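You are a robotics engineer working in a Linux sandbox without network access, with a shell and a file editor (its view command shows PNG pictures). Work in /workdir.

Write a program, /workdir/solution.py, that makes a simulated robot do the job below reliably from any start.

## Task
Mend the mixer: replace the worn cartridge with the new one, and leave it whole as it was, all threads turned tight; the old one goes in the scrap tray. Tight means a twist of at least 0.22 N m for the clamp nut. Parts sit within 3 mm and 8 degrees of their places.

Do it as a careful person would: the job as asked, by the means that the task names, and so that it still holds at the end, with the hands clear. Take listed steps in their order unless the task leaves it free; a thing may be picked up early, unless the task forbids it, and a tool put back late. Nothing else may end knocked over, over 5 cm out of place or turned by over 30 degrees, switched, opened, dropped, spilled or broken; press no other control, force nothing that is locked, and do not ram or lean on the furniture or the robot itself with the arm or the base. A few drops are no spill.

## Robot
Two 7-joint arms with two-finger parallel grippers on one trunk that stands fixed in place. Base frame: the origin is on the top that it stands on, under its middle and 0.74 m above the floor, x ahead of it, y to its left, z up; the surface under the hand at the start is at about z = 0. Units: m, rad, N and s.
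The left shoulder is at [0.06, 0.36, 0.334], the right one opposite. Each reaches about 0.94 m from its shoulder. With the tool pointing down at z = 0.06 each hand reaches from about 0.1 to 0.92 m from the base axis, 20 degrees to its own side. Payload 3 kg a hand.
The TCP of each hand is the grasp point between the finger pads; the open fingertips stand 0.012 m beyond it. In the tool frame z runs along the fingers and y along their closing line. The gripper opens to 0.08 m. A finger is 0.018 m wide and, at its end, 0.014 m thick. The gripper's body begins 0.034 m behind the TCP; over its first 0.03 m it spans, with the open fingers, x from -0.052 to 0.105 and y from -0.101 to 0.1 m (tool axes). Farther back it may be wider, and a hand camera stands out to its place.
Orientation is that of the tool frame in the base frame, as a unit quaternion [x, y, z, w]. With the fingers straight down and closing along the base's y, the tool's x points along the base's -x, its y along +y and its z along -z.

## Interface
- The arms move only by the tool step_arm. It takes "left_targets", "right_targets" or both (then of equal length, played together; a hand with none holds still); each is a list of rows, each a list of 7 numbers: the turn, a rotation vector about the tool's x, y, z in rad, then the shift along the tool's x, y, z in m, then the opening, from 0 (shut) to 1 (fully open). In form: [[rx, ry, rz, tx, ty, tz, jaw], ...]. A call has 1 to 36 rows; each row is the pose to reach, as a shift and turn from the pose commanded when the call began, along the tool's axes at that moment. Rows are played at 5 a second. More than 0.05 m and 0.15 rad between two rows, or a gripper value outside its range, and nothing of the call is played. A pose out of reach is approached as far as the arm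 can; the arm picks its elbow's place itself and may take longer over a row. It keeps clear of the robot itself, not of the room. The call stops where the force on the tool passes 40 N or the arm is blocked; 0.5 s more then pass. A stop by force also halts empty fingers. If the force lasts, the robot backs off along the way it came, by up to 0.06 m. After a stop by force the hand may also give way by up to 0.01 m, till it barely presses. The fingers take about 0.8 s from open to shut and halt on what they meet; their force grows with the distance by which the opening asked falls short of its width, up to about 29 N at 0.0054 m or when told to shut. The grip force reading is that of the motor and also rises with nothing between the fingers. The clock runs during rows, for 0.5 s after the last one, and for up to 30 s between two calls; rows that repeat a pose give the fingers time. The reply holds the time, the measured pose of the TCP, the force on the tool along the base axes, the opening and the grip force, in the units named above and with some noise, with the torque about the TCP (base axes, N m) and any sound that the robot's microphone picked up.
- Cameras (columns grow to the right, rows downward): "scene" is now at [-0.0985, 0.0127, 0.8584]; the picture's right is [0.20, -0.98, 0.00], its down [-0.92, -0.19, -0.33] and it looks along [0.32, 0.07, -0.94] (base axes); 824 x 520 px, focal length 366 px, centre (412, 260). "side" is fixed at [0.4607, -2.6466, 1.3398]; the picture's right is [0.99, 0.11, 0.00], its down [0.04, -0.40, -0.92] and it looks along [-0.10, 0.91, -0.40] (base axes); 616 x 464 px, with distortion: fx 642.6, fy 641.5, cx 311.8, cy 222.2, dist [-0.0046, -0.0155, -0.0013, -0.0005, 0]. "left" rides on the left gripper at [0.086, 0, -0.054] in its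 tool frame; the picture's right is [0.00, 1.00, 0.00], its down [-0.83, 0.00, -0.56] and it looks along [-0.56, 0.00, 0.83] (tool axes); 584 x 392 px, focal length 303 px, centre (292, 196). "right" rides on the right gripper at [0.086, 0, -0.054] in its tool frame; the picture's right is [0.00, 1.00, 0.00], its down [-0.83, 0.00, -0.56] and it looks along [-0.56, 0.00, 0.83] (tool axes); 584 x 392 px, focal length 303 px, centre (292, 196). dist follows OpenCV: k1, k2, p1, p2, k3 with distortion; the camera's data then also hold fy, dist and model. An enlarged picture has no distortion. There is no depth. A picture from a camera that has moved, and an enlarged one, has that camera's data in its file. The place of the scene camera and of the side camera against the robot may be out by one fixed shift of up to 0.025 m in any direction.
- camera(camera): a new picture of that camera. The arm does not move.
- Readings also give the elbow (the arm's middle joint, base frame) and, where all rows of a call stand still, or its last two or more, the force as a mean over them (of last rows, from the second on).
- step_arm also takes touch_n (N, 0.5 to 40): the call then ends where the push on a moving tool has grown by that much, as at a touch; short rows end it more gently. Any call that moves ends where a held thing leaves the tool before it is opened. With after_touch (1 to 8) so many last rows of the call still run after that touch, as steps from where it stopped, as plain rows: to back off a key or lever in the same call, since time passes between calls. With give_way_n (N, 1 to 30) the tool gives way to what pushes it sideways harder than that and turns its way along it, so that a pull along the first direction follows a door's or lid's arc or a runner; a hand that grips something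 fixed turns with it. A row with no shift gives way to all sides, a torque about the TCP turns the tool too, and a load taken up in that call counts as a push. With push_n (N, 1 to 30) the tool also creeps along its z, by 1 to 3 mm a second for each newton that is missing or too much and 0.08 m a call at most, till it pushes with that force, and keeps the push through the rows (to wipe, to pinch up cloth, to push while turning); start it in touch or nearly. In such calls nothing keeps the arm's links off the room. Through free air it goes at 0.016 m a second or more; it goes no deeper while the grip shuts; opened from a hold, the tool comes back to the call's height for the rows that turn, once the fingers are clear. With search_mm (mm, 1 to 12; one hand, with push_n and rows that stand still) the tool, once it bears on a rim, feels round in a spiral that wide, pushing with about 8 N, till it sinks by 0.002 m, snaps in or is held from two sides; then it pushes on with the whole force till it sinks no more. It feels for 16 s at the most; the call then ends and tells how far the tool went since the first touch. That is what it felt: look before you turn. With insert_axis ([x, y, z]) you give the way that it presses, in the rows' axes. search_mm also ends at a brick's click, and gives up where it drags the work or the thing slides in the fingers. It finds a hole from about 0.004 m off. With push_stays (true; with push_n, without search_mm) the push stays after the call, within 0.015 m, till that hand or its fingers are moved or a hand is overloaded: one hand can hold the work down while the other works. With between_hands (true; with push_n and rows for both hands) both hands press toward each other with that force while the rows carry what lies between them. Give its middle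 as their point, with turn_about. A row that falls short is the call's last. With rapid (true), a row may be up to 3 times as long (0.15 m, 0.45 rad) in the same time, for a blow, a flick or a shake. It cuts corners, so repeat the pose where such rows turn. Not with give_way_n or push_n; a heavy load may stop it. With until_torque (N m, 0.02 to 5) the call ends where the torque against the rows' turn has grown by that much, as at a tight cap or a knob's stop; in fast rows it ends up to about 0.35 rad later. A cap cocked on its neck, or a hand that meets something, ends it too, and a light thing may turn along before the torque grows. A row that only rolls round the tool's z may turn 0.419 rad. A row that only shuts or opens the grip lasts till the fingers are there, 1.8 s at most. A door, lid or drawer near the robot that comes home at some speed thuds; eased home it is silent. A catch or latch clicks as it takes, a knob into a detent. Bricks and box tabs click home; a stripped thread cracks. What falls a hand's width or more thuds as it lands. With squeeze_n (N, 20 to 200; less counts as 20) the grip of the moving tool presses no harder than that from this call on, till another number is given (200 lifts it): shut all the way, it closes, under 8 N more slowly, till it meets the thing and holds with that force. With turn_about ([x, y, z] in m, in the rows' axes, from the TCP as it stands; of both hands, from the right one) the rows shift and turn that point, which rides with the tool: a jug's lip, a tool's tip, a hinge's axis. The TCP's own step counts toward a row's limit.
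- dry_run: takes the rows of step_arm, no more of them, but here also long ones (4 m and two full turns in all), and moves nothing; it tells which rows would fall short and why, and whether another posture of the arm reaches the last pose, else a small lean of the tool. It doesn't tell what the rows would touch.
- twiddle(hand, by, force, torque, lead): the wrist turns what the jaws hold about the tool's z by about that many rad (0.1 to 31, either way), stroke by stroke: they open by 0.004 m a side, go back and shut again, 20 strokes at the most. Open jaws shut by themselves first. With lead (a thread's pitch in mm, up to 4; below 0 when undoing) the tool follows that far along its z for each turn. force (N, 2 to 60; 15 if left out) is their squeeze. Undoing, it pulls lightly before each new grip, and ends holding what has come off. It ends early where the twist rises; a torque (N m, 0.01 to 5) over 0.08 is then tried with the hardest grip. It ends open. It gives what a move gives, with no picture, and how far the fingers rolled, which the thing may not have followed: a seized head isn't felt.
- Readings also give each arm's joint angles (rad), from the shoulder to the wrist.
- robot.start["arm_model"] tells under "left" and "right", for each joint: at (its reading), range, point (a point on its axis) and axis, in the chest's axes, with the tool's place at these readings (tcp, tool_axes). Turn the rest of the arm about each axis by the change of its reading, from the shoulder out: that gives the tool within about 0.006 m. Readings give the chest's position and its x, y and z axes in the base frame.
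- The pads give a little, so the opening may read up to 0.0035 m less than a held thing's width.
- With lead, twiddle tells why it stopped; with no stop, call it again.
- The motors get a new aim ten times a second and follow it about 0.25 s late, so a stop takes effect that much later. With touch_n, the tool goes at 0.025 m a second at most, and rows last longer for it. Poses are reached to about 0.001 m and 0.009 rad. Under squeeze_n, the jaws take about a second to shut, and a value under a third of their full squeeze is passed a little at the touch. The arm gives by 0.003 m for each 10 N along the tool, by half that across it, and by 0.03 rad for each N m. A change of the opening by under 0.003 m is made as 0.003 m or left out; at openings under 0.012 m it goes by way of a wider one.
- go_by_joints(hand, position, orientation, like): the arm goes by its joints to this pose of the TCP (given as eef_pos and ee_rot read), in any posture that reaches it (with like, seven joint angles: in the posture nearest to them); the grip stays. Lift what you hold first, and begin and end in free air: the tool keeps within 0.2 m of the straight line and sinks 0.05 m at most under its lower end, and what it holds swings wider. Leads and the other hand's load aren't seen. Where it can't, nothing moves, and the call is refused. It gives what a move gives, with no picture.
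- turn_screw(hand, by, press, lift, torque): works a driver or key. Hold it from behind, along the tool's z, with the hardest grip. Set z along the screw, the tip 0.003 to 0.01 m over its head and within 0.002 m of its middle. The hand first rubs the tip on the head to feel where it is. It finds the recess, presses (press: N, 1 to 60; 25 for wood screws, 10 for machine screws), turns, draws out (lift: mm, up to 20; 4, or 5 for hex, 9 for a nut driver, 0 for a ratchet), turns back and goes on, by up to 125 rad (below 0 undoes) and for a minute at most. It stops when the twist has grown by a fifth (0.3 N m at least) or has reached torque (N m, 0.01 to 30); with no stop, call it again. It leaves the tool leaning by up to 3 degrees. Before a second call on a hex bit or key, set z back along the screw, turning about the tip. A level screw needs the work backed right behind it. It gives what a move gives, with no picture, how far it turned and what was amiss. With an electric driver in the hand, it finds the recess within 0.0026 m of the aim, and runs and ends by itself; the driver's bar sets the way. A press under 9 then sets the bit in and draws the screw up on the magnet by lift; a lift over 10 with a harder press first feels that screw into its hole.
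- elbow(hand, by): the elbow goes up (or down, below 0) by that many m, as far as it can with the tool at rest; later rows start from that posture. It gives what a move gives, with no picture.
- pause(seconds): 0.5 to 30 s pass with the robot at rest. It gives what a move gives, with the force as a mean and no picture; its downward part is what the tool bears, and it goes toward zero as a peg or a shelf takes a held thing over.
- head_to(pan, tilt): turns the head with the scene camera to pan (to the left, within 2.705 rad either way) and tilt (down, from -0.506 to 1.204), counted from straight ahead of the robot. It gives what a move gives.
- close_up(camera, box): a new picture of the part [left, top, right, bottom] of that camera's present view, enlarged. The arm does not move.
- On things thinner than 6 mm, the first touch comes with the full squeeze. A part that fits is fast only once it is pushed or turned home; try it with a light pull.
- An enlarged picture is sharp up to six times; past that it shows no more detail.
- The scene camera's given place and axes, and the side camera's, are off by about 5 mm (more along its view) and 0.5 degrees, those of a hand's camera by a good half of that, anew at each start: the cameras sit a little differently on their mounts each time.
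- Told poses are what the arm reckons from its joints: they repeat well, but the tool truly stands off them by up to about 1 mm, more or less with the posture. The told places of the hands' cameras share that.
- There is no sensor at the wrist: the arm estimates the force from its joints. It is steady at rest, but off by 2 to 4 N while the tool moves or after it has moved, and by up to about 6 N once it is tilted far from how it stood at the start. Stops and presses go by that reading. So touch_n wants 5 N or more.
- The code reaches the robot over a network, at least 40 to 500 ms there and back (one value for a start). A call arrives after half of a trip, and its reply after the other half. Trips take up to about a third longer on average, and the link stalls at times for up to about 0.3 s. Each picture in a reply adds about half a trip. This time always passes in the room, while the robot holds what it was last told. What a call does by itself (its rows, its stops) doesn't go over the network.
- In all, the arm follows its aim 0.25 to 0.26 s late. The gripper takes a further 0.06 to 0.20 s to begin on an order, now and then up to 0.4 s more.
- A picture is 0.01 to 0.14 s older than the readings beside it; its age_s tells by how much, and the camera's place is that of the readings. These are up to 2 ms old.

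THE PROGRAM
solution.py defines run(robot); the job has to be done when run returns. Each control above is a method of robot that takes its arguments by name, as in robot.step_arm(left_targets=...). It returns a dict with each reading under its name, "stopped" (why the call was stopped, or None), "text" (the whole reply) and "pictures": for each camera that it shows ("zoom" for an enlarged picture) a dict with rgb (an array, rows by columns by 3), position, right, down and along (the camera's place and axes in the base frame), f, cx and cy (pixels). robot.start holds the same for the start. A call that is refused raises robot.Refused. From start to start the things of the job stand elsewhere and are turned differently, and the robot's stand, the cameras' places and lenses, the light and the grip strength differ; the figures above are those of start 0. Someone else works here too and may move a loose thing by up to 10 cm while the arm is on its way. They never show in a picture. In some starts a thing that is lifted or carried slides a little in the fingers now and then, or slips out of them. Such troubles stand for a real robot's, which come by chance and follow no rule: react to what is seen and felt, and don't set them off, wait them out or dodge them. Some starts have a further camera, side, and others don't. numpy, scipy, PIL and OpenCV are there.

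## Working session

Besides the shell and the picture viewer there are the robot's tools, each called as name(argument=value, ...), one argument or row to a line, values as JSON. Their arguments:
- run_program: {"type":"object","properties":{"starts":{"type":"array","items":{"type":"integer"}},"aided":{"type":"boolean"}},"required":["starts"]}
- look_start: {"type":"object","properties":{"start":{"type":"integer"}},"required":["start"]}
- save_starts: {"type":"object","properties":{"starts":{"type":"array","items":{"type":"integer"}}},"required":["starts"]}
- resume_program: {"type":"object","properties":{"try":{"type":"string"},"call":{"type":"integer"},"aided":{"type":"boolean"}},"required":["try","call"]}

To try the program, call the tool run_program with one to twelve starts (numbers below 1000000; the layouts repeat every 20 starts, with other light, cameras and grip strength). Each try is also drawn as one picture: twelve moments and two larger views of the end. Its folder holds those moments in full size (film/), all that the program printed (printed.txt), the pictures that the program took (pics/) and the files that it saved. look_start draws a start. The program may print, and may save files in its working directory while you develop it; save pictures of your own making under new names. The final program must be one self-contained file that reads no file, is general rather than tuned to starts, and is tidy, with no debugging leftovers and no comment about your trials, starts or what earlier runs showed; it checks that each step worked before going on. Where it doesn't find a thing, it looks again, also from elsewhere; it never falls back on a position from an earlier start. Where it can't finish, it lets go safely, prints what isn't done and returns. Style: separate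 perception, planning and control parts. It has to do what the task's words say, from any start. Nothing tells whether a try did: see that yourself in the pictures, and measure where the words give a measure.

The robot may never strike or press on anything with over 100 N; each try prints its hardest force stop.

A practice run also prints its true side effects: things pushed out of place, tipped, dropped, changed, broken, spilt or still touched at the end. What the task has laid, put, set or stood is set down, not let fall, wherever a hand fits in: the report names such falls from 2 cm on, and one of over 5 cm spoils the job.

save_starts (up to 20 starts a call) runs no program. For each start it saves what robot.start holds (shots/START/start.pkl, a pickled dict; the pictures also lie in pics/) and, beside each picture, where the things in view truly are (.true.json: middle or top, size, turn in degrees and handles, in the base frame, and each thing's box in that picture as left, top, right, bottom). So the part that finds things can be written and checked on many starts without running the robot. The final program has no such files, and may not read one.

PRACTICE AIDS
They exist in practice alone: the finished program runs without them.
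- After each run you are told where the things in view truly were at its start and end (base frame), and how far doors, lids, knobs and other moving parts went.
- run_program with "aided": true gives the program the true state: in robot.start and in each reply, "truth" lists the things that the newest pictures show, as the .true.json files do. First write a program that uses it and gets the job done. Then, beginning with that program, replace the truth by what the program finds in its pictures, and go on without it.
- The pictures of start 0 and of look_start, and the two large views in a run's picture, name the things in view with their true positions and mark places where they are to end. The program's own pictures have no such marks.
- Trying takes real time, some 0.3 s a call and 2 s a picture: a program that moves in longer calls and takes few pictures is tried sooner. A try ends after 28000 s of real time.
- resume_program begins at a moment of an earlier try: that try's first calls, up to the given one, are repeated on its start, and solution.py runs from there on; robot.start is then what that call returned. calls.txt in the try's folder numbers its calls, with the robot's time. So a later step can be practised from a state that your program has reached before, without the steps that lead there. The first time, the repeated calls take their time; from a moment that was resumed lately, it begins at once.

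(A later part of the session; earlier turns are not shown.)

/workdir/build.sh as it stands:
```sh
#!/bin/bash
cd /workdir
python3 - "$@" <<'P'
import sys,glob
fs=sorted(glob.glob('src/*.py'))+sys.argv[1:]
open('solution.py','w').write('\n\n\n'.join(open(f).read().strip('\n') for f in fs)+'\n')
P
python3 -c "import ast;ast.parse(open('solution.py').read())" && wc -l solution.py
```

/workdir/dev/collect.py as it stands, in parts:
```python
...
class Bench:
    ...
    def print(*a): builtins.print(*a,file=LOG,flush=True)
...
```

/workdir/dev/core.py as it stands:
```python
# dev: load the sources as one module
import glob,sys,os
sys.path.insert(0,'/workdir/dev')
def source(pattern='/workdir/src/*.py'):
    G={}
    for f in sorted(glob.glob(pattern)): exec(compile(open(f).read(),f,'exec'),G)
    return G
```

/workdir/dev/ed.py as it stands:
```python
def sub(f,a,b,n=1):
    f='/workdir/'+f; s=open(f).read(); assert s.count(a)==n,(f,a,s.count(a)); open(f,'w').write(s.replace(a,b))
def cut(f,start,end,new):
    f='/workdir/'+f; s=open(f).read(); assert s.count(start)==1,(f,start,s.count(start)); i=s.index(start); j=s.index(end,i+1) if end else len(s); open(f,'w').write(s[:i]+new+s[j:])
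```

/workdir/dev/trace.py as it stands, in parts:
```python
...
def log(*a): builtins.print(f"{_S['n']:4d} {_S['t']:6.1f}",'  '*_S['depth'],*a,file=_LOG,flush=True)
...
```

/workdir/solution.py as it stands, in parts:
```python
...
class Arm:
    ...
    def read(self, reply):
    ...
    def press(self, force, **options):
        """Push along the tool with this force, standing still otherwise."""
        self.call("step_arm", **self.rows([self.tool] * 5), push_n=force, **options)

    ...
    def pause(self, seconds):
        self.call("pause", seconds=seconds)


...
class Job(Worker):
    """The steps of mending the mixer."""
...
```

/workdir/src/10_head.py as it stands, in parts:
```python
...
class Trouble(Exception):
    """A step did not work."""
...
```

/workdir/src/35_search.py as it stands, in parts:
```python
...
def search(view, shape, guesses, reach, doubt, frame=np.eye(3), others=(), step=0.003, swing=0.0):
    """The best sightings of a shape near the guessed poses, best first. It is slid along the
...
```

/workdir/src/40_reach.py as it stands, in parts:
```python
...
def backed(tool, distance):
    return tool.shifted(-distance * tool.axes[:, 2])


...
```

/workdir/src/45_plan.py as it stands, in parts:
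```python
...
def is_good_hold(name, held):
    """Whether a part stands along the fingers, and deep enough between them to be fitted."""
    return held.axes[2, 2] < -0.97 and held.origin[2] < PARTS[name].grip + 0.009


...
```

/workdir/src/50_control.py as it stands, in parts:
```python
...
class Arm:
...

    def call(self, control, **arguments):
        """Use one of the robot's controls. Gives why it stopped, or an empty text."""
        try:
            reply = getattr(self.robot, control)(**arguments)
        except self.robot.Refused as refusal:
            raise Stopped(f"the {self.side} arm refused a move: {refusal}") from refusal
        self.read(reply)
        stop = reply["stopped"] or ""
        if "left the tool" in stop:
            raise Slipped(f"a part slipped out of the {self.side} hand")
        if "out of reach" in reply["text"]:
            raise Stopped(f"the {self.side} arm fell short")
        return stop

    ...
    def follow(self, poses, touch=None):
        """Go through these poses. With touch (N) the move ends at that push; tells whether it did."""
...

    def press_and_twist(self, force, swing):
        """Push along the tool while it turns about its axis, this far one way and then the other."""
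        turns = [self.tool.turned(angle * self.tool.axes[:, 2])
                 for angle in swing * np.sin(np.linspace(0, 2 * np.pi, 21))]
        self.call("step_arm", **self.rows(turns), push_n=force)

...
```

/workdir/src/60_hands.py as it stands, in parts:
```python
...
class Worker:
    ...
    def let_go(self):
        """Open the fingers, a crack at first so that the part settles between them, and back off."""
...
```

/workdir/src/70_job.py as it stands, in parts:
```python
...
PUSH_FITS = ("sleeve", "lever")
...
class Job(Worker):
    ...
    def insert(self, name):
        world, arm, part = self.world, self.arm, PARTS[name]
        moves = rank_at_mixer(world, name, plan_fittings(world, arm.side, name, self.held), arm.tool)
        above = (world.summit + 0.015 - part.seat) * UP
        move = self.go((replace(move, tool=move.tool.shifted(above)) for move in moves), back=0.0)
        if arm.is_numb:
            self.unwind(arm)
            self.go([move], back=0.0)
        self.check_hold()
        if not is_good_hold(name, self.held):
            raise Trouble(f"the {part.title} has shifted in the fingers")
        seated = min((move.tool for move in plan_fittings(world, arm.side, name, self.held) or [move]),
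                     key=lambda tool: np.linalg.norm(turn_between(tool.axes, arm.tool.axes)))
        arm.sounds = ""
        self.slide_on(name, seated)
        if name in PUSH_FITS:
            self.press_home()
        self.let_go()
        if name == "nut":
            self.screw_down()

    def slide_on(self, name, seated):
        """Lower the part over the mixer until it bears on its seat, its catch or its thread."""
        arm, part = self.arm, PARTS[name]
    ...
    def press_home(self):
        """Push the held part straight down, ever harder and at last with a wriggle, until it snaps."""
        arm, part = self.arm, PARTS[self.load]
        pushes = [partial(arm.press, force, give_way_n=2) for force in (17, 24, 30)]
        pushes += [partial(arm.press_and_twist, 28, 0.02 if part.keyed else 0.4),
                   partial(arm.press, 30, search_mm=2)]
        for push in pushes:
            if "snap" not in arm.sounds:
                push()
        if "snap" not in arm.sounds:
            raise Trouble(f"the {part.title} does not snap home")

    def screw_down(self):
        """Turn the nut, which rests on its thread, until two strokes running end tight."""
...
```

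```bash
cd /workdir && grep -n "heard" runs/039_start81/log.txt | cut -c1-160; n=$(grep -n "heard: pop" runs/039_start81/log.txt | tail -1 | cut -d: -f1); sed -n "$((n-22)),$((n+8))p" runs/039_start81/log.txt | grep -v dry_run | cut -c1-230; cat src/25_things.py | sed -n 1,110p
```

```text
12:  34   83.3    . step_arm {'touch_n': 35.0}  heard: pop [181.9 100.1 153.9] [0.4, 0.6, -4.0] q 1.16 0.1 0.15
24:  53  119.6    . step_arm {'touch_n': 35.0}  heard: pop [181.7 100.3 120.6] [-1.0, 0.1, -1.2] q 1.11 0.18 0.2
191: 395  986.3      . step_arm {'push_n': 28}  heard: snap [181.9 101.9 105.6] [0.2, -3.0, 26.3] q 1.22 0.21 0.12
192: 396  988.8      . step_arm   heard: pop [181.7 101.6 106.7] [1.2, -1.5, -0.2] q 1.22 0.21 0.12
248: 461 1130.0      . step_arm {'push_n': 24}  heard: snap [183.1  99.6 138. ] [-0.4, -2.6, 21.8] q 1.35 0.13 -0.04
 366  924.3  > fit sleeve
 366  924.3    > pick_up sleeve
 368  929.5      = go right [219.4 322.2  16.3] twist,pitch,roll [-76. -12.  -0.] q 0.72 0.88 0.66
 369  929.5      = find_again sleeve m0.52(0.52,0.83,1.00) at[219.7 323.4   0.3] tilt 0
 377  945.8      = find_in_hand m0.28(0.41,0.50,0.60) NOT SEEN
 377  945.8      = check_hold sleeve [ 2.9  0.  16. ] lean 11.2 o 0.0551 at[234.9 315.4  78.7] tilt 0
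 377  945.8    > insert sleeve
 379  951.1      = go right [182.1 100.  169.8] twist,pitch,roll [-27. -11.  -0.] q 0.40 0.03 0.91
 379  951.1      > unwind
 381  956.2        . go_by_joints   [181.7 100.7 330.2] [0.7, -1.1, 0.9] q 1.28 -0.21 0.03
 383  960.1      = go right [182.1 100.  169.8] twist,pitch,roll [-27. -11.  -0.] q 1.35 0.02 -0.03
 384  960.1      = find_in_hand m0.29(0.42,0.50,0.60) NOT SEEN
 384  960.1      = check_hold sleeve [ 2.9  0.  16. ] lean 11.2 o 0.0551 at[181.8 100.1 153.4] tilt 0
 388  967.6      . step_arm {'touch_n': 7.0} TOUCH [182.3 100.  129.8] [1.2, -2.7, 0.3] q 1.33 0.13 0.0
 389  967.6      = find_in_hand m0.28(0.42,0.50,0.57) NOT SEEN
 389  967.6      = check_hold sleeve [ 2.9  0.  16. ] lean 11.2 o 0.0551 at[182.2 100.3 113.5] tilt 0
 390  973.6      . step_arm {'push_n': 9.0, 'search_mm': 4} stopped in row 5 (right hand): it sank and bears again, or is held from two sides; the commanded pose is now t [182.1  99.6 106. ] [2.4, -2.2, 0.0] q 1.29 0.2 0.06
 391  975.3      . step_arm {'touch_n': 7.0} TOUCH [182.2  99.6 106. ] [1.8, -1.1, 0.3] q 1.29 0.2 0.06
 392  977.1      . step_arm {'push_n': 17}  [182.3  99.7 105.6] [1.8, -5.4, 14.8] q 1.28 0.2 0.06
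 393  979.1      . step_arm {'push_n': 24}  [182.3  99.7 105.5] [2.8, -6.8, 21.8] q 1.28 0.21 0.07
 394  981.0      . step_arm {'push_n': 30}  [182.4  99.7 105.5] [1.4, -9.4, 29.4] q 1.28 0.21 0.07
 395  986.3      . step_arm {'push_n': 28}  heard: snap [181.9 101.9 105.6] [0.2, -3.0, 26.3] q 1.22 0.21 0.12
 396  988.8      . step_arm   heard: pop [181.7 101.6 106.7] [1.2, -1.5, -0.2] q 1.22 0.21 0.12
 398  991.3    = measure_on_mixer sleeve m0.49 at[182.2 100.3  88.3] tilt 0
 398  991.3  > fit lever
 398  991.3    > pick_up lever
 400  997.4      = go right [260.2 240.4  15.6] twist,pitch,roll [67.  0. -0.] q 1.33 0.58 -0.09
 401  997.4      = find_again lever m0.63(0.63,1.00,1.00) at[260.3 240.4  -0.5] tilt 0
 409 1014.3      = find_in_hand m0.29(0.29,0.88,1.00) NOT SEEN
 409 1014.3      = check_hold lever [ 0.3  0.  15.9] lean -0.2 o 0.0473 at[260.  239.8  79.4] tilt 0
 409 1014.3    > insert lever
@dataclass(frozen=True)
class Part:
    """A part of the mixer. Heights count from its foot; its x points along its handle or tab."""
    title: str
    shape: Shape
    seat: float          # height of its foot in the whole mixer
    entry: float         # height of its foot where it meets what it is fitted over
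    grip: float          # where the TCP holds it along its axis
    waists: tuple        # and where from other directions
    width: float         # how wide it is there
    topple: float = 0.7  # the tilt from which it surely drops back on its foot
    keyed: bool = False  # its x must point along the spout

    @property
    def radius(self):
        return self.shape.profile[:, 0].max()

    @property
    def height(self):
        return self.shape.high[2]

    def lowest(self, pose):
        return pose.outer(self.shape.points)[:, 2].min()


def cartridge(side, shoulder, stem):
    return Shape([(0, 0), (0.016, 0), (0.0175, 0.0016), (0.0175, 0.0319), (0.012, 0.0319),
                  (0.012, 0.0523), (0.0108, 0.054), (0, 0.054)], [STEM, TAB],
                 tints=((0.031, side), (0.032, shoulder), (0.0545, "grey"), (1.0, stem)), spacing=0.0015)


STEM = Block((-0.0045, -0.0045, 0.054), (0.0045, 0.0045, 0.0705))
TAB = Block((0.0165, -0.0026, 0.0265), (0.0207, 0.0026, 0.0315))
HANDLE = Block((0.018, -0.0093, 0.0205), (0.0825, 0.0093, 0.0262), lean=-0.133)
PARTS = {
    "lever": Part("lever", Shape(
        [(0, 0), (0.0234, 0), (0.0234, 0.0232), (0.0198, 0.027), (0, 0.027)], [HANDLE],
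        [(0.008, side * 0.005, 0.0271, 0.0024) for side in (1, -1)]),
        0.123, 0.140, 0.016, (0.012, 0.006), 0.048, keyed=True),
    "sleeve": Part("cover sleeve", Shape(
        [(0.0254, 0), (0.027, 0), (0.027, 0.03), (0.025, 0.032), (0.014, 0.032), (0.014, 0.029),
         (0.0254, 0.029)]), 0.088, 0.116, 0.018, (0.016, 0.008), 0.054),
    "nut": Part("clamp nut", Shape(
        [(0.0213, 0), (0.0238, 0), (0.0238, 0.0218), (0.013, 0.022), (0.013, 0.019),
         (0.0213, 0.019)], tints=((1.0, "brass"),)), 0.092, 0.111, 0.0145, (0.011, 0.005), 0.048),
    "ring": Part("pressure ring", Shape(
        [(0.0129, 0), (0.0185, 0), (0.0185, 0.01), (0.0129, 0.01)], tints=((1.0, "black"),),
        spacing=0.0015), 0.100, 0.123, 0.0145, (0.005, 0.008), 0.037),
    "old": Part("worn cartridge", cartridge("furred", "brass", "brass"),
                0.068, 0.100, 0.049, (0.046, 0.05), 0.024, topple=0.3),
    "new": Part("new cartridge", cartridge("blue", "blue", "grey"),
                0.068, 0.100, 0.049, (0.046, 0.05), 0.024, topple=0.3, keyed=True),
}

STEM_ALONE, TAB_ALONE = (Shape(blocks=[block], spacing=0.0008) for block in (STEM, TAB))
STACK = ("ring", "nut", "sleeve", "lever")   # what sits over the cartridge, lowest first

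PLATE_TOP, TRAY_FLOOR, TRAY_RIM = 0.010, 0.004, 0.028
SCREWS = [(x, y, 0.0112, 0.0045) for x in (-0.038, 0.05) for y in (-0.058, 0.058)]
PLATE_FACE = Block((-0.0502, -0.0702, 0.0085), (0.0625, 0.0702, 0.0085))
SPOUT = Block((0.02, -0.0154, 0.0546), (0.0972, 0.0154, 0.0652), lean=-0.149)
PLATE = Shape(blocks=[PLATE_FACE], marks=SCREWS, tints=((1.0, "pale"),), spacing=0.003)
BODY = Shape([(0, 0.01), (0.0267, 0.01), (0.0267, 0.088), (0.0208, 0.088), (0.0208, 0.1),
              (0.0178, 0.1), (0.0178, 0.068), (0, 0.068)], [SPOUT],
             tints=((0.0885, "chrome"), (1.0, "brass")))
WHOLE_MIXER = Shape(
    [(0, 0.01), (0.0267, 0.01), (0.027, 0.118), (0.0235, 0.12), (0.0235, 0.1468), (0.0198, 0.15),
     (0, 0.15)],
    [PLATE_FACE, SPOUT, Block((0.018, -0.0098, 0.144), (0.0825, 0.0098, 0.1492), lean=-0.133)],
    SCREWS, tints=((0.009, "pale"), (1.0, "chrome")), spacing=0.004)
TRAY = Shape(blocks=[Block((-0.055, -0.05, 0), (0.055, 0.05, TRAY_FLOOR))]
             + [Block((x, -0.05, 0), (x + 0.003, 0.05, TRAY_RIM)) for x in (-0.055, 0.052)]
             + [Block((-0.055, y, 0), (0.055, y + 0.003, TRAY_RIM)) for y in (-0.05, 0.047)],
             tints=((1.0, "red"),), spacing=0.006)
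LEAFLET = Shape(blocks=[Block((-0.08, -0.21, 0.133), (0.22, 0.21, 0.134), lean=-1.083)],
                tints=((1.0, "pale"),), spacing=0.012)

# What stands in the hands' way, where that is more than what the pictures show of it
PLATE_BULK = Shape(blocks=[Block((-0.051, -0.071, 0), (0.063, 0.071, PLATE_TOP))], spacing=0.05)
LEAFLET_BULK = Shape(blocks=[Block((-0.058, -0.22, 0.089), (0.247, 0.22, 0.15), lean=-1.083),
                             Block((0.14, -0.22, 0), (0.2, 0.22, 0.24)),
                             Block((0, -0.22, 0), (0.2, 0.22, 0.01))], spacing=0.05)
STRANGER = Shape([(0, 0), (0.035, 0), (0.035, 0.072), (0, 0.072)], spacing=0.02)
MAST = Shape([(0, 0), (0.05, 0), (0.05, 0.9), (0, 0.9)], spacing=0.02)
ARM_COLUMN = Shape([(0, 0), (0.095, 0), (0.095, 0.22), (0.13, 0.22), (0.13, 0.45), (0, 0.45)],
                   [Block((-0.16, -0.095, 0), (0, 0.095, 0.06))], spacing=0.02)
SHOULDERS = {"left": np.array([0.06, 0.36, 0.0]), "right": np.array([0.06, -0.36, 0.0])}
TRUNK = [(MAST, Pose.level([0, 0, 0]))] + [(ARM_COLUMN, Pose.level(at)) for at in SHOULDERS.values()]


# The hand, in the tool frame
HAND_CAMERA = np.array([0.086, 0.0, -0.054])
HAND = Shape(blocks=[Block((-0.022, -0.104, -0.06), (0.022, 0.104, -0.034)),
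                     Block((-0.032, -0.104, -0.12), (0.032, 0.104, -0.06)),
                     Block((0.02, -0.015, -0.075), (0.106, 0.015, -0.034)),
                     Block((-0.055, -0.03, -0.11), (-0.03, 0.03, -0.045))], spacing=0.013)
WRIST = Shape(blocks=[Block((-0.05, -0.06, -0.27), (0.05, 0.06, -0.12))], spacing=0.03)

# The forearm, from the wrist's hinge: x toward the elbow, y along the hinge
HINGE_BACK, HINGE_OFFSET = 0.207, 0.088
FOREARM = Shape(blocks=[Block((-0.065, -0.14, -0.065), (0.12, 0.14, 0.065)),
                        Block((0.12, -0.11, -0.075), (0.3, 0.11, 0.075))], spacing=0.018)


@lru_cache(maxsize=64)
def fingers(opening):
    """The two fingers in the tool frame."""
    gap, blocks = opening / 2, []
    for inner, outer, half, top, tip in ((0.0, 0.015, 0.0095, -0.012, 0.012),
                                         (0.005, 0.028, 0.011, -0.034, -0.012)):
```

```bash
cd /workdir && cat dev/trace.py; cat dev/worlds.py; cat dev/t_cov.py; cat dev/ed.py
```

```text
# ---- dev tracing
import builtins, time as _time, traceback as _tb, functools as _ft
np.set_printoptions(suppress=True,precision=1,linewidth=200)
_LOG=open('log.txt','w'); _S=dict(truth={},t=0,n=0,job=None,depth=0,cpu=_time.process_time())
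_NAMES={'mixer lever':'lever','cover sleeve':'sleeve','clamp nut':'nut','pressure ring':'ring','worn cartridge':'old','new cartridge':'new','scrap tray':'tray'}
def log(*a): builtins.print(f"{_S['n']:4d} {_S['t']:6.1f}",'  '*_S['depth'],*a,file=_LOG,flush=True)
class _Robot:
    def __init__(s,r): s._r=r; s.start=r.start; s.Refused=r.Refused; s._take(r.start)
    def _take(s,rep):
        _S['t']=rep.get('time_s',_S['t'])
        for t in rep.get('truth') or []:
            if t['name'] in _NAMES: _S['truth'][_NAMES[t['name']]]=dict(t,at=_S['n'])
    def __getattr__(s,k):
        def f(**a):
            _S['n']+=1
            try: rep=getattr(s._r,k)(**a)
            except s.Refused as e: log('REFUSED',k,str(e)[:200]); raise
            s._take(rep); txt=rep['text']; j=_S['job']
            notes=[l[l.find('(row'):][:110] if k=='dry_run' else l[:150] for l in txt.split('\n') if l.startswith(('heard','fingers rolled')) or 'out of reach' in l or 'fall short' in l or (a.get('search_mm') and 'search' in l)]
            st=rep.get('stopped') or ''
            if (notes or st or k in('twiddle','elbow','go_by_joints') or 'push_n' in a) and j:
                sd=j.arm.side
                log('.',k,{x:y for x,y in a.items() if x in('push_n','search_mm','touch_n')} or '','TOUCH' if 'as much as' in st else st[:110],*notes,*((np.array(rep[sd+'_eef_pos'])*1000,rep[sd+'_contact_force'],'q',*np.round(rep[sd+'_joint angles'][:3],2)) if k!='dry_run' else ()))
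            return rep
        return f
def _err(n,pose):
    t=_S['truth'].get(n)
    if pose is None: return 'None'
    s=f"at{pose.origin*1000} tilt {np.degrees(pose.tilt):.0f}"
    if t is None or 'centre' not in t: return s
    P=pose.outer(PARTS[n].shape.points); c=(P.min(0)+P.max(0))/2
    if t['tilt']<8:
        h=np.radians(t['yaw']-90); o=np.array([*t['centre'][:2],t['foot_top_z'][0]])-unit(h)*{'lever':.0298,'new':.0015,'old':.0015}.get(n,0)
        s+=f" ERR{(pose.origin-o)*1000}"+(f" dh {np.degrees(wrap(pose.heading-h)):.1f}" if n in('lever','new') else '')
    else: s+=f" ERR~{(pose.outer(PARTS[n].shape.middle)-t['centre'])*1000}"
    return s+f" (true tilt {t['tilt']}{'' if t['at']>=_S['n']-1 else ' stale'})"
def _wrap(owner,name,after=None,quiet=False):
    f=owner[name] if isinstance(owner,dict) else getattr(owner,name)
    @_ft.wraps(f)
    def g(*a,**k):
        if not quiet: log('>',name,*[x if isinstance(x,(str,list)) else x*1000 for x in a if isinstance(x,(str,np.ndarray))]); _S['depth']+=1
        try: r=f(*a,**k)
        except SETBACKS as e:
            if not getattr(e,'_l',0): log('!!',name,e if isinstance(e,Trouble) else _tb.format_exc()); e._l=1
            raise
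        finally: _S['depth']-=not quiet
        if after: log('=',name,after(r,*a,**k))
        return r
    owner.__setitem__(name,g) if isinstance(owner,dict) else setattr(owner,name,g)
for _n in 'set_aside scrap fit finish pick_up put_on_bench put_in_tray recover insert survey unwind unscrew screw_down draw_out make_room'.split(): _wrap(Job,_n)
_wrap(Job,'calibrate',lambda r,j,s:f"{j.cameras[s].mount.origin*1000} {Rotation.from_matrix(j.cameras[s].mount.axes).as_rotvec()*1000} mixer {j.world.mixer.origin*1000} {np.degrees(j.world.mixer.heading):.1f} "+_err('sleeve',j.world.seat('sleeve')),True)
_wrap(Job,'inspect',lambda r,j,n,s:f'm{r[0]:.2f} '+_err(n,r[1]))
_wrap(Job,'go',lambda r,j,*a,**k:f"{r.side} {r.tool.origin*1000} twist,pitch,roll {np.degrees(stance_of(r.side,r.tool)[3:]).round()} q {' '.join('%.2f'%x for x in j.arm.joints[:3])}",True)
_wrap(Job,'check_hold',lambda r,j:f"{j.load} {j.held.origin*1000} lean {np.degrees(lean_of(j.held)):.1f} o {j.arm.opening} "+_err(j.load,j.arm.tool@j.held),True)
_G=globals(); _best=best_of
def best_of(s,least):
    _S['merit']=f"m{s[0].merit:.2f}({s[0].edges:.2f},{s[0].colour:.2f},{s[0].shown:.2f})" if s else 'none'; return _best(s,least)
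_wrap(_G,'find_again',lambda r,v,n,*a,**k:f"{n} {_S['merit']} "+_err(n,r),True)
_wrap(_G,'find_in_hand',lambda r,*a:_S['merit']+(' NOT SEEN' if r is None else ''),True)
_wrap(_G,'find_tray',lambda r,*a:f"{_S['merit']} {None if r is None else r.origin*1000} true {_S['truth'].get('tray',{}).get('top')}",True)
_wrap(_G,'examine',lambda r,v,w,n,*a:f"{n} {len(v)} m{r[0]:.2f} "+_err(n,r[1][-1]),True)
_wrap(_G,'turn_to_tab',lambda r,v,p,*a:f"lead {r[1]:.1f} "+_err('new',p[-1].turned(r[0]*p[-1].axes[:,2])),True)
_wrap(_G,'measure_on_mixer',lambda r,v,n,*a:f"{n} m{r.merit:.2f} "+_err(n,r.pose),True)
_wrap(_G,'find_anywhere',lambda r,v,w,n,*a:f"{n} "+' | '.join(f"m{s.merit:.2f} {(s.pose.origin*1000).round()} t{np.degrees(s.pose.tilt):.0f}" for s in r[:3])+f" TRUE {_S['truth'].get(n,{}).get('centre')} {_S['truth'].get(n,{}).get('tilt')}",True)
_wrap(_G,'is_bare',lambda r,*a:str(r),True)
import pickle as _pk
_REC=[]
def _plain(x):
    if isinstance(x,View): return ('View',x.told.origin,x.centre,x.focal,_plain(x.camera),_plain(x.told))
    if isinstance(x,Pose): return ('Pose',x.origin,x.axes)
    if isinstance(x,World): return ('World',{k:_plain(v) for k,v in vars(x).items() if k not in('bench','bare')})
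    if isinstance(x,Shape): return ('Shape',next((k for k,v in _G.items() if v is x),None) or next((k for k,v in PARTS.items() if v.shape is x),None) or 2*float(x.blocks[0].pose.origin[1]-x.blocks[0].half[1]))
    if isinstance(x,dict): return {k:_plain(v) for k,v in x.items()}
    if isinstance(x,(list,tuple)): return [_plain(v) for v in x]
    return x
def _record(name):
    f=_G[name]
    def g(*a):
        _REC.append(dict(fn=name,n=_S['n'],args=_plain(a),truth=dict(_S['truth']))); return f(*a)
    _G[name]=g
for _n in 'find_in_hand find_again examine measure_on_mixer find_anywhere fit_mount plan_grasps plan_drags'.split(): _record(_n)
_init=Job.__init__
def _init2(s,r): _init(s,r); _S['job']=s
Job.__init__=_init2
_run=run
def run(robot):
    try: _run(_Robot(robot))
    except Exception: log(_tb.format_exc()); builtins.print(_tb.format_exc()[-900:])
    _pk.dump(_REC,open('rec.pkl','wb')); builtins.print('cpu',round(_time.process_time()-_S['cpu']),'calls',_S['n'])
from core import source
import numpy as np, json, glob, time, itertools
G=source('/workdir/src/[1234]*.py'); globals().update(G)
np.set_printoptions(suppress=True,precision=3,linewidth=170)
def world_of(s):
    T={t['name']:t for t in json.load(open(glob.glob(f'/workdir/shots/{s}/pics/*scene.true.json')[0]))['things']}
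    t=T['scrap tray']; L=T['mixer leaflet']; h=np.radians(L['yaw']+90); n=T['new cartridge']
    W=World(mixer=Pose.level([*T['cover sleeve']['centre'][:2],0],np.pi),tray=Pose.level([*t.get('top',t.get('centre'))[:2],0],np.radians(t['yaw'])),
      leaflet=Pose.level(np.array([*L['centre'][:2],0])-.0965*unit(h),h),fitted=['old',*STACK])
    W.loose['new']=Pose.level([*n['centre'][:2],0],np.radians(n['yaw']-90))
    X,Y=np.meshgrid(MAP_X,MAP_Y,indexing='ij'); W.bare=np.minimum(.6-X,.55-abs(Y))
    return W
from worlds import *
W=world_of(7); W.fitted=[]
held=Pose(PARTS["old"].grip * UP, tool_axes(0.0))
t=time.time(); ms=list(plan_puts(W,'left','old',held,tray_spots(W),rest_move('left').tool)); print(len(ms),time.time()-t)
for m in ms[:6]: print(m.tool.origin,np.degrees(stance_of('left',m.tool)[3:5]).round(),gaps(W.obstacles('old'),m.tool.outer(corridor(m.opening))).min())
t=time.time(); sp=bench_spots(W,'old',{'left'}); m=next(plan_puts(W,'left','old',held,sp,rest_move('left').tool)); print('bench',time.time()-t)
W.loose={}
for x in np.arange(.42,.05,-.04):
    row=''
    for y in np.arange(.0,-.45,-.04):
        W.tray=Pose.level([x,y,0],W.tray.heading)
        if gaps([(s,p) for s,p in W.obstacles('tray')],W.tray.outer(TRAY.points)).min()<-.01: row+=' #'; continue
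        try: row+=' '+''.join(s[0] for s in tray_takers(W))[:1]
        except Trouble: row+=' -'
    print('%.2f'%x,row)
def sub(f,a,b,n=1):
    f='/workdir/'+f; s=open(f).read(); assert s.count(a)==n,(f,a,s.count(a)); open(f,'w').write(s.replace(a,b))
def cut(f,start,end,new):
    f='/workdir/'+f; s=open(f).read(); assert s.count(start)==1,(f,start,s.count(start)); i=s.index(start); j=s.index(end,i+1) if end else len(s); open(f,'w').write(s[:i]+new+s[j:])
```

```bash
cd /workdir/dev && cat > t_tmp.py <<'EOF'
from ed import *
sub('src/45_plan.py','held.axes[2, 2] < -0.97 and','held.axes[2, 2] < -0.995 and')
sub('src/50_control.py','''    def call(self, control, **arguments):
''','''    @property
    def heard_it_latch(self):
        """Whether the last sound of a push fit was its snap, and not the pop with which it comes off."""
        return self.sounds.rfind("snap") > self.sounds.rfind("pop")

    def call(self, control, **arguments):
''')
sub('src/50_control.py','''    def press_and_twist(self, force, swing):
''','''    def press_on(self, depth):
        """Add to a push by aiming this much deeper."""
        self.follow([backed(self.tool, -depth)] * 4)

    def press_and_twist(self, force, swing):
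''')
sub('src/70_job.py','''        self.let_go()
        if name == "nut":
            self.screw_down()
''','''        self.let_go()
        if name in PUSH_FITS and not arm.heard_it_latch:
            raise Trouble(f"the {part.title} has come loose again")
        if name == "nut":
            self.screw_down()
''')
cut('src/70_job.py','''        pushes += [partial(arm.press_and_twist, 28''','''            raise Trouble(f"the {part.title} does not snap home")''','''        pushes += [partial(arm.press_on, 0.002),
                   partial(arm.press_and_twist, 28, 0.02 if part.keyed else 0.4),
                   partial(arm.press, 30, search_mm=2)]
        for push in pushes:
            if not arm.heard_it_latch:
                push()
        if not arm.heard_it_latch:
''')
EOF
python3 t_tmp.py; cd ..
python3 - <<'EOF'
import glob,re,collections
L=collections.defaultdict(list)
for f in sorted(glob.glob('/workdir/runs/03[189]*/log.txt')+glob.glob('/workdir/runs/028*/log.txt')):
    ins=None
    for l in open(f):
        m=re.search(r'> (\w+) ?(\w*)',l)
        if m and m[1] in('insert','fit','pick_up','put_on_bench','recover','screw_down'): ins=m[2] if m[1]=='insert' else None
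        m=re.search(r'check_hold (\w+) \[(.*?)\] lean (\S+)',l)
        if m and ins: L[m[1]].append((abs(float(m[3])),f.split('/')[-2]))
for k,v in L.items(): print(k,len(v),sorted(v)[::-1][:5])
EOF
```

```text
new 43 [(1.3, '039_start90'), (0.4, '039_start84'), (0.4, '038_start70'), (0.4, '038_start63'), (0.4, '038_start63')]
ring 36 [(12.1, '028_start1'), (8.7, '038_start63'), (1.0, '039_start81'), (0.4, '039_start80'), (0.4, '038_start70')]
nut 38 [(7.7, '038_start68'), (0.7, '031_start53'), (0.5, '039_start82'), (0.3, '039_start85'), (0.3, '039_start80')]
sleeve 49 [(11.2, '039_start81'), (11.2, '039_start81'), (0.7, '031_start53'), (0.4, '039_start88'), (0.4, '039_start88')]
lever 45 [(12.4, '039_start81'), (12.4, '039_start81'), (11.7, '039_start91'), (1.0, '028_start0'), (0.3, '039_start85')]
```

```bash
cd /workdir && cat > dev/p_on.py <<'EOF'
_ph=Job.press_home
def _ph2(j):
    _ph(j)
    j.arm.press(30,give_way_n=2)
    j.arm.press_on(0.002)
    r=j.arm.robot.pause(seconds=0.5); log('PRESS_ON',j.load,r[j.arm.side+'_contact_force'],np.array(r[j.arm.side+'_eef_pos'])*1000)
Job.press_home=_ph2
EOF
./build.sh dev/trace.py dev/p_on.py && python3 -c "import ast;ast.parse(open('solution.py').read())" && wc -l solution.py
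```

```text
2470 solution.py
2470 solution.py
```

run_program(
  starts=[101,107,92,93,94,95,96,97,98,99,100,111],
  aided=true,
)

```text
start 101: the program ran to its end; ended at 1217 s after 508 calls; force stops 0; side effects: none; picture: runs/040_start101/film.png
truly, at the start (base frame, m): new cartridge middle [0.174, -0.03, 0.036], turned -22.0 degrees; cover sleeve middle [0.182, 0.1, 0.104], turned -90.0 degrees; mixer lever middle [0.152, 0.1, 0.139], turned -90.0 degrees; scrap tray top [0.101, -0.131, 0.004], turned -89.0 degrees; mixer leaflet middle [0.406, 0.104, 0.133], turned -101.0 degrees
truly, at the end (base frame, m): new cartridge middle [0.181, 0.1, 0.104], turned -90.0 degrees; cover sleeve middle [0.182, 0.1, 0.104], turned -170.0 degrees; mixer lever middle [0.152, 0.1, 0.139], turned -90.0 degrees; worn cartridge middle [0.104, -0.134, 0.04], turned 106.0 degrees; scrap tray top [0.101, -0.131, 0.004], turned -89.0 degrees
The mixer is whole again, and the worn cartridge is in the scrap tray.
cpu 77 calls 508

start 107: the program ran to its end; ended at 1092 s after 428 calls; force stops 0; side effects: none; picture: runs/040_start107/film.png
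truly, at the start (base frame, m): new cartridge middle [0.217, 0.182, 0.036], turned -145.0 degrees; cover sleeve middle [0.182, 0.0, 0.104], turned -90.0 degrees; mixer lever middle [0.152, 0.0, 0.139], turned -90.0 degrees; scrap tray top [0.159, -0.24, 0.004], turned -98.0 degrees; mixer leaflet middle [0.505, 0.009, 0.133], turned -84.0 degrees
truly, at the end (base frame, m): cover sleeve middle [0.182, 0.0, 0.104], turned -88.0 degrees; mixer lever middle [0.152, 0.0, 0.139], turned -90.0 degrees; worn cartridge middle [0.155, -0.258, 0.04], turned -149.0 degrees; scrap tray top [0.159, -0.24, 0.004], turned -98.0 degrees
The mixer is whole again, and the worn cartridge is in the scrap tray.
cpu 48 calls 428

start 92: the program ran to its end; ended at 865 s after 404 calls; force stops 0; side effects: none; picture: runs/040_start92/film.png
truly, at the start (base frame, m): new cartridge middle [0.152, 0.129, 0.036], turned 9.0 degrees; cover sleeve middle [0.282, 0.1, 0.104], turned -90.0 degrees; mixer lever middle [0.252, 0.1, 0.139], turned -90.0 degrees; scrap tray top [0.192, -0.117, 0.004], turned -115.0 degrees; mixer leaflet middle [0.527, 0.047, 0.133], turned -100.0 degrees
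truly, at the end (base frame, m): new cartridge middle [0.281, 0.1, 0.104], turned -89.0 degrees; cover sleeve middle [0.282, 0.1, 0.104], turned -87.0 degrees; mixer lever middle [0.252, 0.1, 0.139], turned -90.0 degrees; worn cartridge middle [0.191, -0.117, 0.04], turned -91.0 degrees; scrap tray top [0.192, -0.117, 0.004], turned -115.0 degrees
The mixer is whole again, and the worn cartridge is in the scrap tray.
cpu 34 calls 404

start 93: the program ran to its end; ended at 772 s after 369 calls; force stops 0; side effects: none; picture: runs/040_start93/film.png
truly, at the start (base frame, m): new cartridge middle [0.333, 0.294, 0.036], turned 132.0 degrees; cover sleeve middle [0.282, 0.15, 0.104], turned -90.0 degrees; mixer lever middle [0.252, 0.15, 0.139], turned -90.0 degrees; scrap tray top [0.337, -0.115, 0.004], turned -117.0 degrees; mixer leaflet middle [0.554, 0.221, 0.133], turned -101.0 degrees; scrap tray middle [0.337, -0.115, 0.014], turned -117.0 degrees
truly, at the end (base frame, m): new cartridge middle [0.281, 0.15, 0.104], turned -93.0 degrees; cover sleeve middle [0.282, 0.15, 0.104], turned -72.0 degrees; mixer lever middle [0.252, 0.15, 0.139], turned -90.0 degrees; worn cartridge middle [0.336, -0.115, 0.04], turned -100.0 degrees; scrap tray top [0.337, -0.115, 0.004], turned -117.0 degrees; mixer leaflet middle [0.554, 0.221, 0.133], turned -101.0 degrees
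trying again: a part slipped out of the right hand
The mixer is whole again, and the worn cartridge is in the scrap tray.
cpu 34 calls 369

start 94: the program ran to its end; ended at 779 s after 347 calls; force stops 0; side effects: none; picture: runs/040_start94/film.png
truly, at the start (base frame, m): new cartridge middle [0.262, 0.3, 0.036], turned 29.0 degrees; cover sleeve middle [0.282, 0.15, 0.104], turned -90.0 degrees; mixer lever middle [0.252, 0.15, 0.139], turned -90.0 degrees; scrap tray top [0.304, -0.017, 0.004], turned -74.0 degrees; mixer leaflet middle [0.628, 0.011, 0.133], turned -87.0 degrees
truly, at the end (base frame, m): new cartridge middle [0.28, 0.15, 0.104], turned -89.0 degrees; cover sleeve middle [0.282, 0.15, 0.104], turned -68.0 degrees; mixer lever middle [0.252, 0.15, 0.139], turned -89.0 degrees; worn cartridge middle [0.301, -0.017, 0.04], turned -84.0 degrees; scrap tray top [0.304, -0.017, 0.004], turned -74.0 degrees
The mixer is whole again, and the worn cartridge is in the scrap tray.
cpu 29 calls 347

start 95: the program ran to its end; ended at 1024 s after 448 calls; force stops 0; side effects: none; picture: runs/040_start95/film.png
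truly, at the start (base frame, m): new cartridge middle [0.312, 0.018, 0.036], turned -175.0 degrees; cover sleeve middle [0.232, 0.15, 0.104], turned -90.0 degrees; mixer lever middle [0.202, 0.15, 0.139], turned -90.0 degrees; scrap tray top [0.128, -0.104, 0.004], turned -72.0 degrees; mixer leaflet middle [0.579, 0.202, 0.133], turned -94.0 degrees
truly, at the end (base frame, m): cover sleeve middle [0.232, 0.15, 0.104], turned -84.0 degrees; mixer lever middle [0.202, 0.15, 0.139], turned -90.0 degrees; worn cartridge middle [0.128, -0.104, 0.04], turned -115.0 degrees; scrap tray top [0.128, -0.104, 0.004], turned -72.0 degrees; mixer leaflet middle [0.579, 0.202, 0.133], turned -94.0 degrees
trying again: the fingers did not close on the cover sleeve
The mixer is whole again, and the worn cartridge is in the scrap tray.
cpu 59 calls 448

start 96: the program ran to its end; ended at 1171 s after 550 calls; force stops 0; side effects: none; picture: runs/040_start96/film.png
truly, at the start (base frame, m): new cartridge middle [0.075, -0.075, 0.036], turned 115.0 degrees; cover sleeve middle [0.282, 0.0, 0.104], turned -90.0 degrees; mixer lever middle [0.252, 0.0, 0.139], turned -90.0 degrees; scrap tray top [0.385, -0.144, 0.004], turned -105.0 degrees; mixer leaflet middle [0.614, 0.008, 0.133], turned -80.0 degrees
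truly, at the end (base frame, m): new cartridge middle [0.281, 0.0, 0.104], turned -90.0 degrees; cover sleeve middle [0.282, 0.0, 0.104], turned 81.0 degrees; mixer lever middle [0.252, 0.0, 0.139], turned -90.0 degrees; worn cartridge middle [0.387, -0.144, 0.04], turned -90.0 degrees; scrap tray top [0.385, -0.144, 0.004], turned -105.0 degrees
trying again: a part slipped out of the right hand
trying again: a part slipped out of the right hand
The mixer is whole again, and the worn cartridge is in the scrap tray.
cpu 84 calls 550

start 97: the program ran to its end; ended at 980 s after 442 calls; force stops 0; side effects: none; picture: runs/040_start97/film.png
truly, at the start (base frame, m): new cartridge middle [0.348, 0.272, 0.036], turned 10.0 degrees; cover sleeve middle [0.282, 0.15, 0.104], turned -90.0 degrees; mixer lever middle [0.252, 0.15, 0.139], turned -90.0 degrees; scrap tray top [0.218, -0.137, 0.004], turned -66.0 degrees; mixer leaflet middle [0.511, 0.029, 0.133], turned -82.0 degrees
truly, at the end (base frame, m): new cartridge middle [0.28, 0.15, 0.104], turned -90.0 degrees; cover sleeve middle [0.282, 0.15, 0.104], turned -65.0 degrees; mixer lever middle [0.252, 0.15, 0.139], turned -90.0 degrees; worn cartridge middle [0.218, -0.136, 0.04], turned -131.0 degrees; scrap tray top [0.218, -0.137, 0.004], turned -66.0 degrees
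trying again: the cover sleeve does not snap home
The mixer is whole again, and the worn cartridge is in the scrap tray.
cpu 37 calls 442

start 98: the program ran to its end; ended at 817 s after 348 calls; force stops 0; side effects: none; picture: runs/040_start98/film.png
truly, at the start (base frame, m): new cartridge middle [0.107, 0.105, 0.036], turned 60.0 degrees; cover sleeve middle [0.282, 0.1, 0.104], turned -90.0 degrees; mixer lever middle [0.252, 0.1, 0.139], turned -90.0 degrees; scrap tray top [0.28, -0.114, 0.004], turned -110.0 degrees; mixer leaflet middle [0.52, 0.159, 0.133], turned -78.0 degrees
truly, at the end (base frame, m): new cartridge middle [0.281, 0.1, 0.104], turned -90.0 degrees; cover sleeve middle [0.282, 0.1, 0.104], turned -87.0 degrees; mixer lever middle [0.252, 0.1, 0.139], turned -90.0 degrees; worn cartridge middle [0.278, -0.114, 0.04], turned -100.0 degrees; scrap tray top [0.28, -0.114, 0.004], turned -110.0 degrees; mixer leaflet middle [0.52, 0.159, 0.133], turned -78.0 degrees
The mixer is whole again, and the worn cartridge is in the scrap tray.
cpu 30 calls 348

start 99: the program ran to its end; ended at 997 s after 449 calls; force stops 0; side effects: none; picture: runs/040_start99/film.png
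truly, at the start (base frame, m): new cartridge middle [0.156, -0.129, 0.036], turned -11.0 degrees; cover sleeve middle [0.282, 0.0, 0.104], turned -90.0 degrees; mixer lever middle [0.252, 0.0, 0.139], turned -90.0 degrees; scrap tray top [0.336, -0.218, 0.004], turned -77.0 degrees; mixer leaflet middle [0.559, 0.023, 0.133], turned -77.0 degrees
truly, at the end (base frame, m): cover sleeve middle [0.282, 0.0, 0.104], turned -86.0 degrees; mixer lever middle [0.252, 0.0, 0.139], turned -90.0 degrees; worn cartridge middle [0.337, -0.221, 0.04], turned -80.0 degrees; scrap tray top [0.336, -0.218, 0.004], turned -77.0 degrees
The mixer is whole again, and the worn cartridge is in the scrap tray.
cpu 53 calls 449

start 100: the program ran to its end; ended at 916 s after 424 calls; force stops 0; side effects: none; picture: runs/040_start100/film.png
truly, at the start (base frame, m): new cartridge middle [0.147, 0.134, 0.036], turned 20.0 degrees; cover sleeve middle [0.282, 0.0, 0.104], turned -90.0 degrees; mixer lever middle [0.252, 0.0, 0.139], turned -90.0 degrees; scrap tray top [0.168, -0.143, 0.004], turned -115.0 degrees; mixer leaflet middle [0.551, -0.066, 0.133], turned -91.0 degrees
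truly, at the end (base frame, m): new cartridge middle [0.281, 0.0, 0.104], turned -90.0 degrees; cover sleeve middle [0.282, 0.0, 0.104], turned -88.0 degrees; mixer lever middle [0.252, 0.0, 0.139], turned -90.0 degrees; worn cartridge middle [0.167, -0.141, 0.04], turned -155.0 degrees; scrap tray top [0.168, -0.143, 0.004], turned -115.0 degrees
trying again: the fingers did not close on the pressure ring
The mixer is whole again, and the worn cartridge is in the scrap tray.
cpu 41 calls 424

start 111: the program ran to its end; ended at 934 s after 427 calls; force stops 1, the hardest at 40 N; side effects: none; picture: runs/040_start111/film.png
truly, at the start (base frame, m): new cartridge middle [0.291, 0.263, 0.036], turned 100.0 degrees; cover sleeve middle [0.282, 0.1, 0.104], turned -90.0 degrees; mixer lever middle [0.252, 0.1, 0.139], turned -90.0 degrees; scrap tray top [0.238, -0.115, 0.004], turned -123.0 degrees; mixer leaflet middle [0.52, 0.173, 0.133], turned -100.0 degrees
truly, at the end (base frame, m): cover sleeve middle [0.282, 0.1, 0.104], turned -148.0 degrees; mixer lever middle [0.252, 0.1, 0.139], turned -91.0 degrees; worn cartridge middle [0.236, -0.117, 0.04], turned -90.0 degrees; scrap tray top [0.238, -0.115, 0.004], turned -123.0 degrees; mixer leaflet middle [0.52, 0.173, 0.133], turned -100.0 degrees
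trying again: a part slipped out of the right hand
The mixer is whole again, and the worn cartridge is in the scrap tray.
cpu 49 calls 427
```

```bash
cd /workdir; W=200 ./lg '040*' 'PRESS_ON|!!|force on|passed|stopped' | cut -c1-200
```

```text
## 040_start100
 258 558.8 !! pick_up the fingers did not close on the pressure ring
 391 862.5 PRESS_ON sleeve [-0.7, -4.5, 36.6] [281.2 -0.6 106.2]
 417 903.4 PRESS_ON lever [-2.9, -1.2, 32.0] [281.9 0.3 137.9]
## 040_start101
 469 1149.4 . step_arm {'push_n': 9.0, 'search_mm': 4} stopped in row 5 (right hand): it sank and bears again, or is held from two sides; the commanded pose is now t [182. 99.3 108.6] [-1.9, 2.4, 3.6]
 475 1159.2 PRESS_ON sleeve [-2.3, -0.4, 34.3] [182.3 99.3 107.2]
 501 1202.4 PRESS_ON lever [-0.5, 1.2, 33.6] [183. 99.7 139. ]
## 040_start107
 395 1025.9 PRESS_ON sleeve [-2.8, -2.0, 33.0] [182.2 0. 106.4]
 421 1076.7 PRESS_ON lever [-3.0, -0.7, 32.5] [183. -0.5 137.7]
## 040_start111
 51 99.4 . step_arm stopped in row 4 (right hand): the held thing left the tool; the commanded pose is now the measured one [281.8 100.6 155.6] [-0.6, 0.9, -1.2] q 0.61 0.2 0.5
 51 99.4 !! set_aside a part slipped out of the right hand
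 357 797.4 . twiddle the force on the tool passed its limit at 40 N (the readings are from after the stop); the commanded pose is n fingers rolled: 0.017 [282.5 99. 109.9] [-1.2, -0.5, -1.0] q 0.47 0.
 394 881.4 PRESS_ON sleeve [-1.7, -1.8, 33.5] [281.6 99.4 105.8]
 420 921.5 PRESS_ON lever [-2.2, -4.0, 34.2] [283. 100.1 138.9]
## 040_start92
 366 808.2 . step_arm {'push_n': 9.0, 'search_mm': 4} stopped in row 5 (right hand): it sank and bears again, or is held from two sides; the commanded pose is now t [282.1 99.3 108. ] [-1.2, -1.5, 1.4
 371 814.9 PRESS_ON sleeve [-1.3, -5.7, 35.7] [281.9 99. 106.5]
 397 852.9 PRESS_ON lever [-2.5, -4.3, 33.4] [282. 100.1 138.8]
## 040_start93
 180 395.5 . step_arm stopped in row 4 (right hand): the held thing left the tool; the commanded pose is now the measured one [331.8 293. 106.6] [0.8, 1.5, -1.5] q 0.98 0.78 0.24
 180 395.5 !! pick_up a part slipped out of the right hand
 336 720.5 PRESS_ON sleeve [-1.8, -1.8, 33.5] [281.6 149.7 106.6]
 362 758.7 PRESS_ON lever [0.4, -1.1, 30.5] [281.7 150.4 138.7]
## 040_start94
 309 716.7 . step_arm {'push_n': 9.0, 'search_mm': 4} stopped in row 5 (right hand): it sank and bears again, or is held from two sides; the commanded pose is now t [282.9 148.6 108.3] [-0.5, 0.3, 1.2
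 314 724.0 PRESS_ON sleeve [0.1, -5.7, 34.6] [282.6 148.9 107.2]
 340 765.0 PRESS_ON lever [-0.7, -2.7, 33.4] [283.5 149.7 138.8]
## 040_start95
 368 865.6 !! pick_up the fingers did not close on the cover sleeve
 412 960.3 PRESS_ON sleeve [-1.6, 0.8, 31.5] [230.5 149.2 105.5]
 441 1008.8 PRESS_ON lever [-1.6, -2.2, 32.1] [230.9 150.4 138.8]
## 040_start96
 35 70.2 . step_arm stopped in row 4 (right hand): the held thing left the tool; the commanded pose is now the measured one [282.9 -0.6 171.4] [-0.8, 1.0, 0.9] q 0.98 -0.08 0.04
 35 70.2 !! set_aside a part slipped out of the right hand
 78 149.0 . step_arm stopped in row 9 (right hand): the held thing left the tool; the commanded pose is now the measured one heard: thud [279.9 160.2 130.4] [-1.4, -0.5, 2.1] q 1.01 0.36 0.16
 78 149.0 !! go a part slipped out of the right hand
 508 1102.8 . step_arm {'push_n': 9.0, 'search_mm': 4} stopped in row 5 (right hand): it sank and bears again, or is held from two sides; the commanded pose is now t [282.1 -1.2 106.8] [-0.3, 1.4, 1.1
 517 1119.5 PRESS_ON sleeve [-4.3, -2.4, 37.4] [281.7 -1.1 105.8]
 543 1158.9 PRESS_ON lever [-1.8, -2.3, 32.1] [282.2 0.3 138.1]
## 040_start97
 371 864.9 !! insert the cover sleeve does not snap home
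 404 919.9 . step_arm {'push_n': 9.0, 'search_mm': 4} stopped in row 5 (right hand): it sank and bears again, or is held from two sides; the commanded pose is now t [282. 149. 107.7] [-3.0, -1.5, 1.0]
 409 927.0 PRESS_ON sleeve [-1.5, -5.8, 33.7] [281.9 149.6 106.1]
 435 966.5 PRESS_ON lever [-0.7, -2.3, 32.3] [282.7 150.1 138.4]
## 040_start98
 315 760.3 PRESS_ON sleeve [-2.3, -2.3, 33.7] [281.2 99.3 106.3]
 341 803.1 PRESS_ON lever [-1.3, -1.6, 32.4] [281.2 100.1 138.5]
## 040_start99
 404 914.5 PRESS_ON sleeve [-1.6, -3.5, 34.6] [281.5 0.5 106.7]
 442 983.7 PRESS_ON lever [0.4, -1.3, 35.0] [281.3 0.7 138.9]
```

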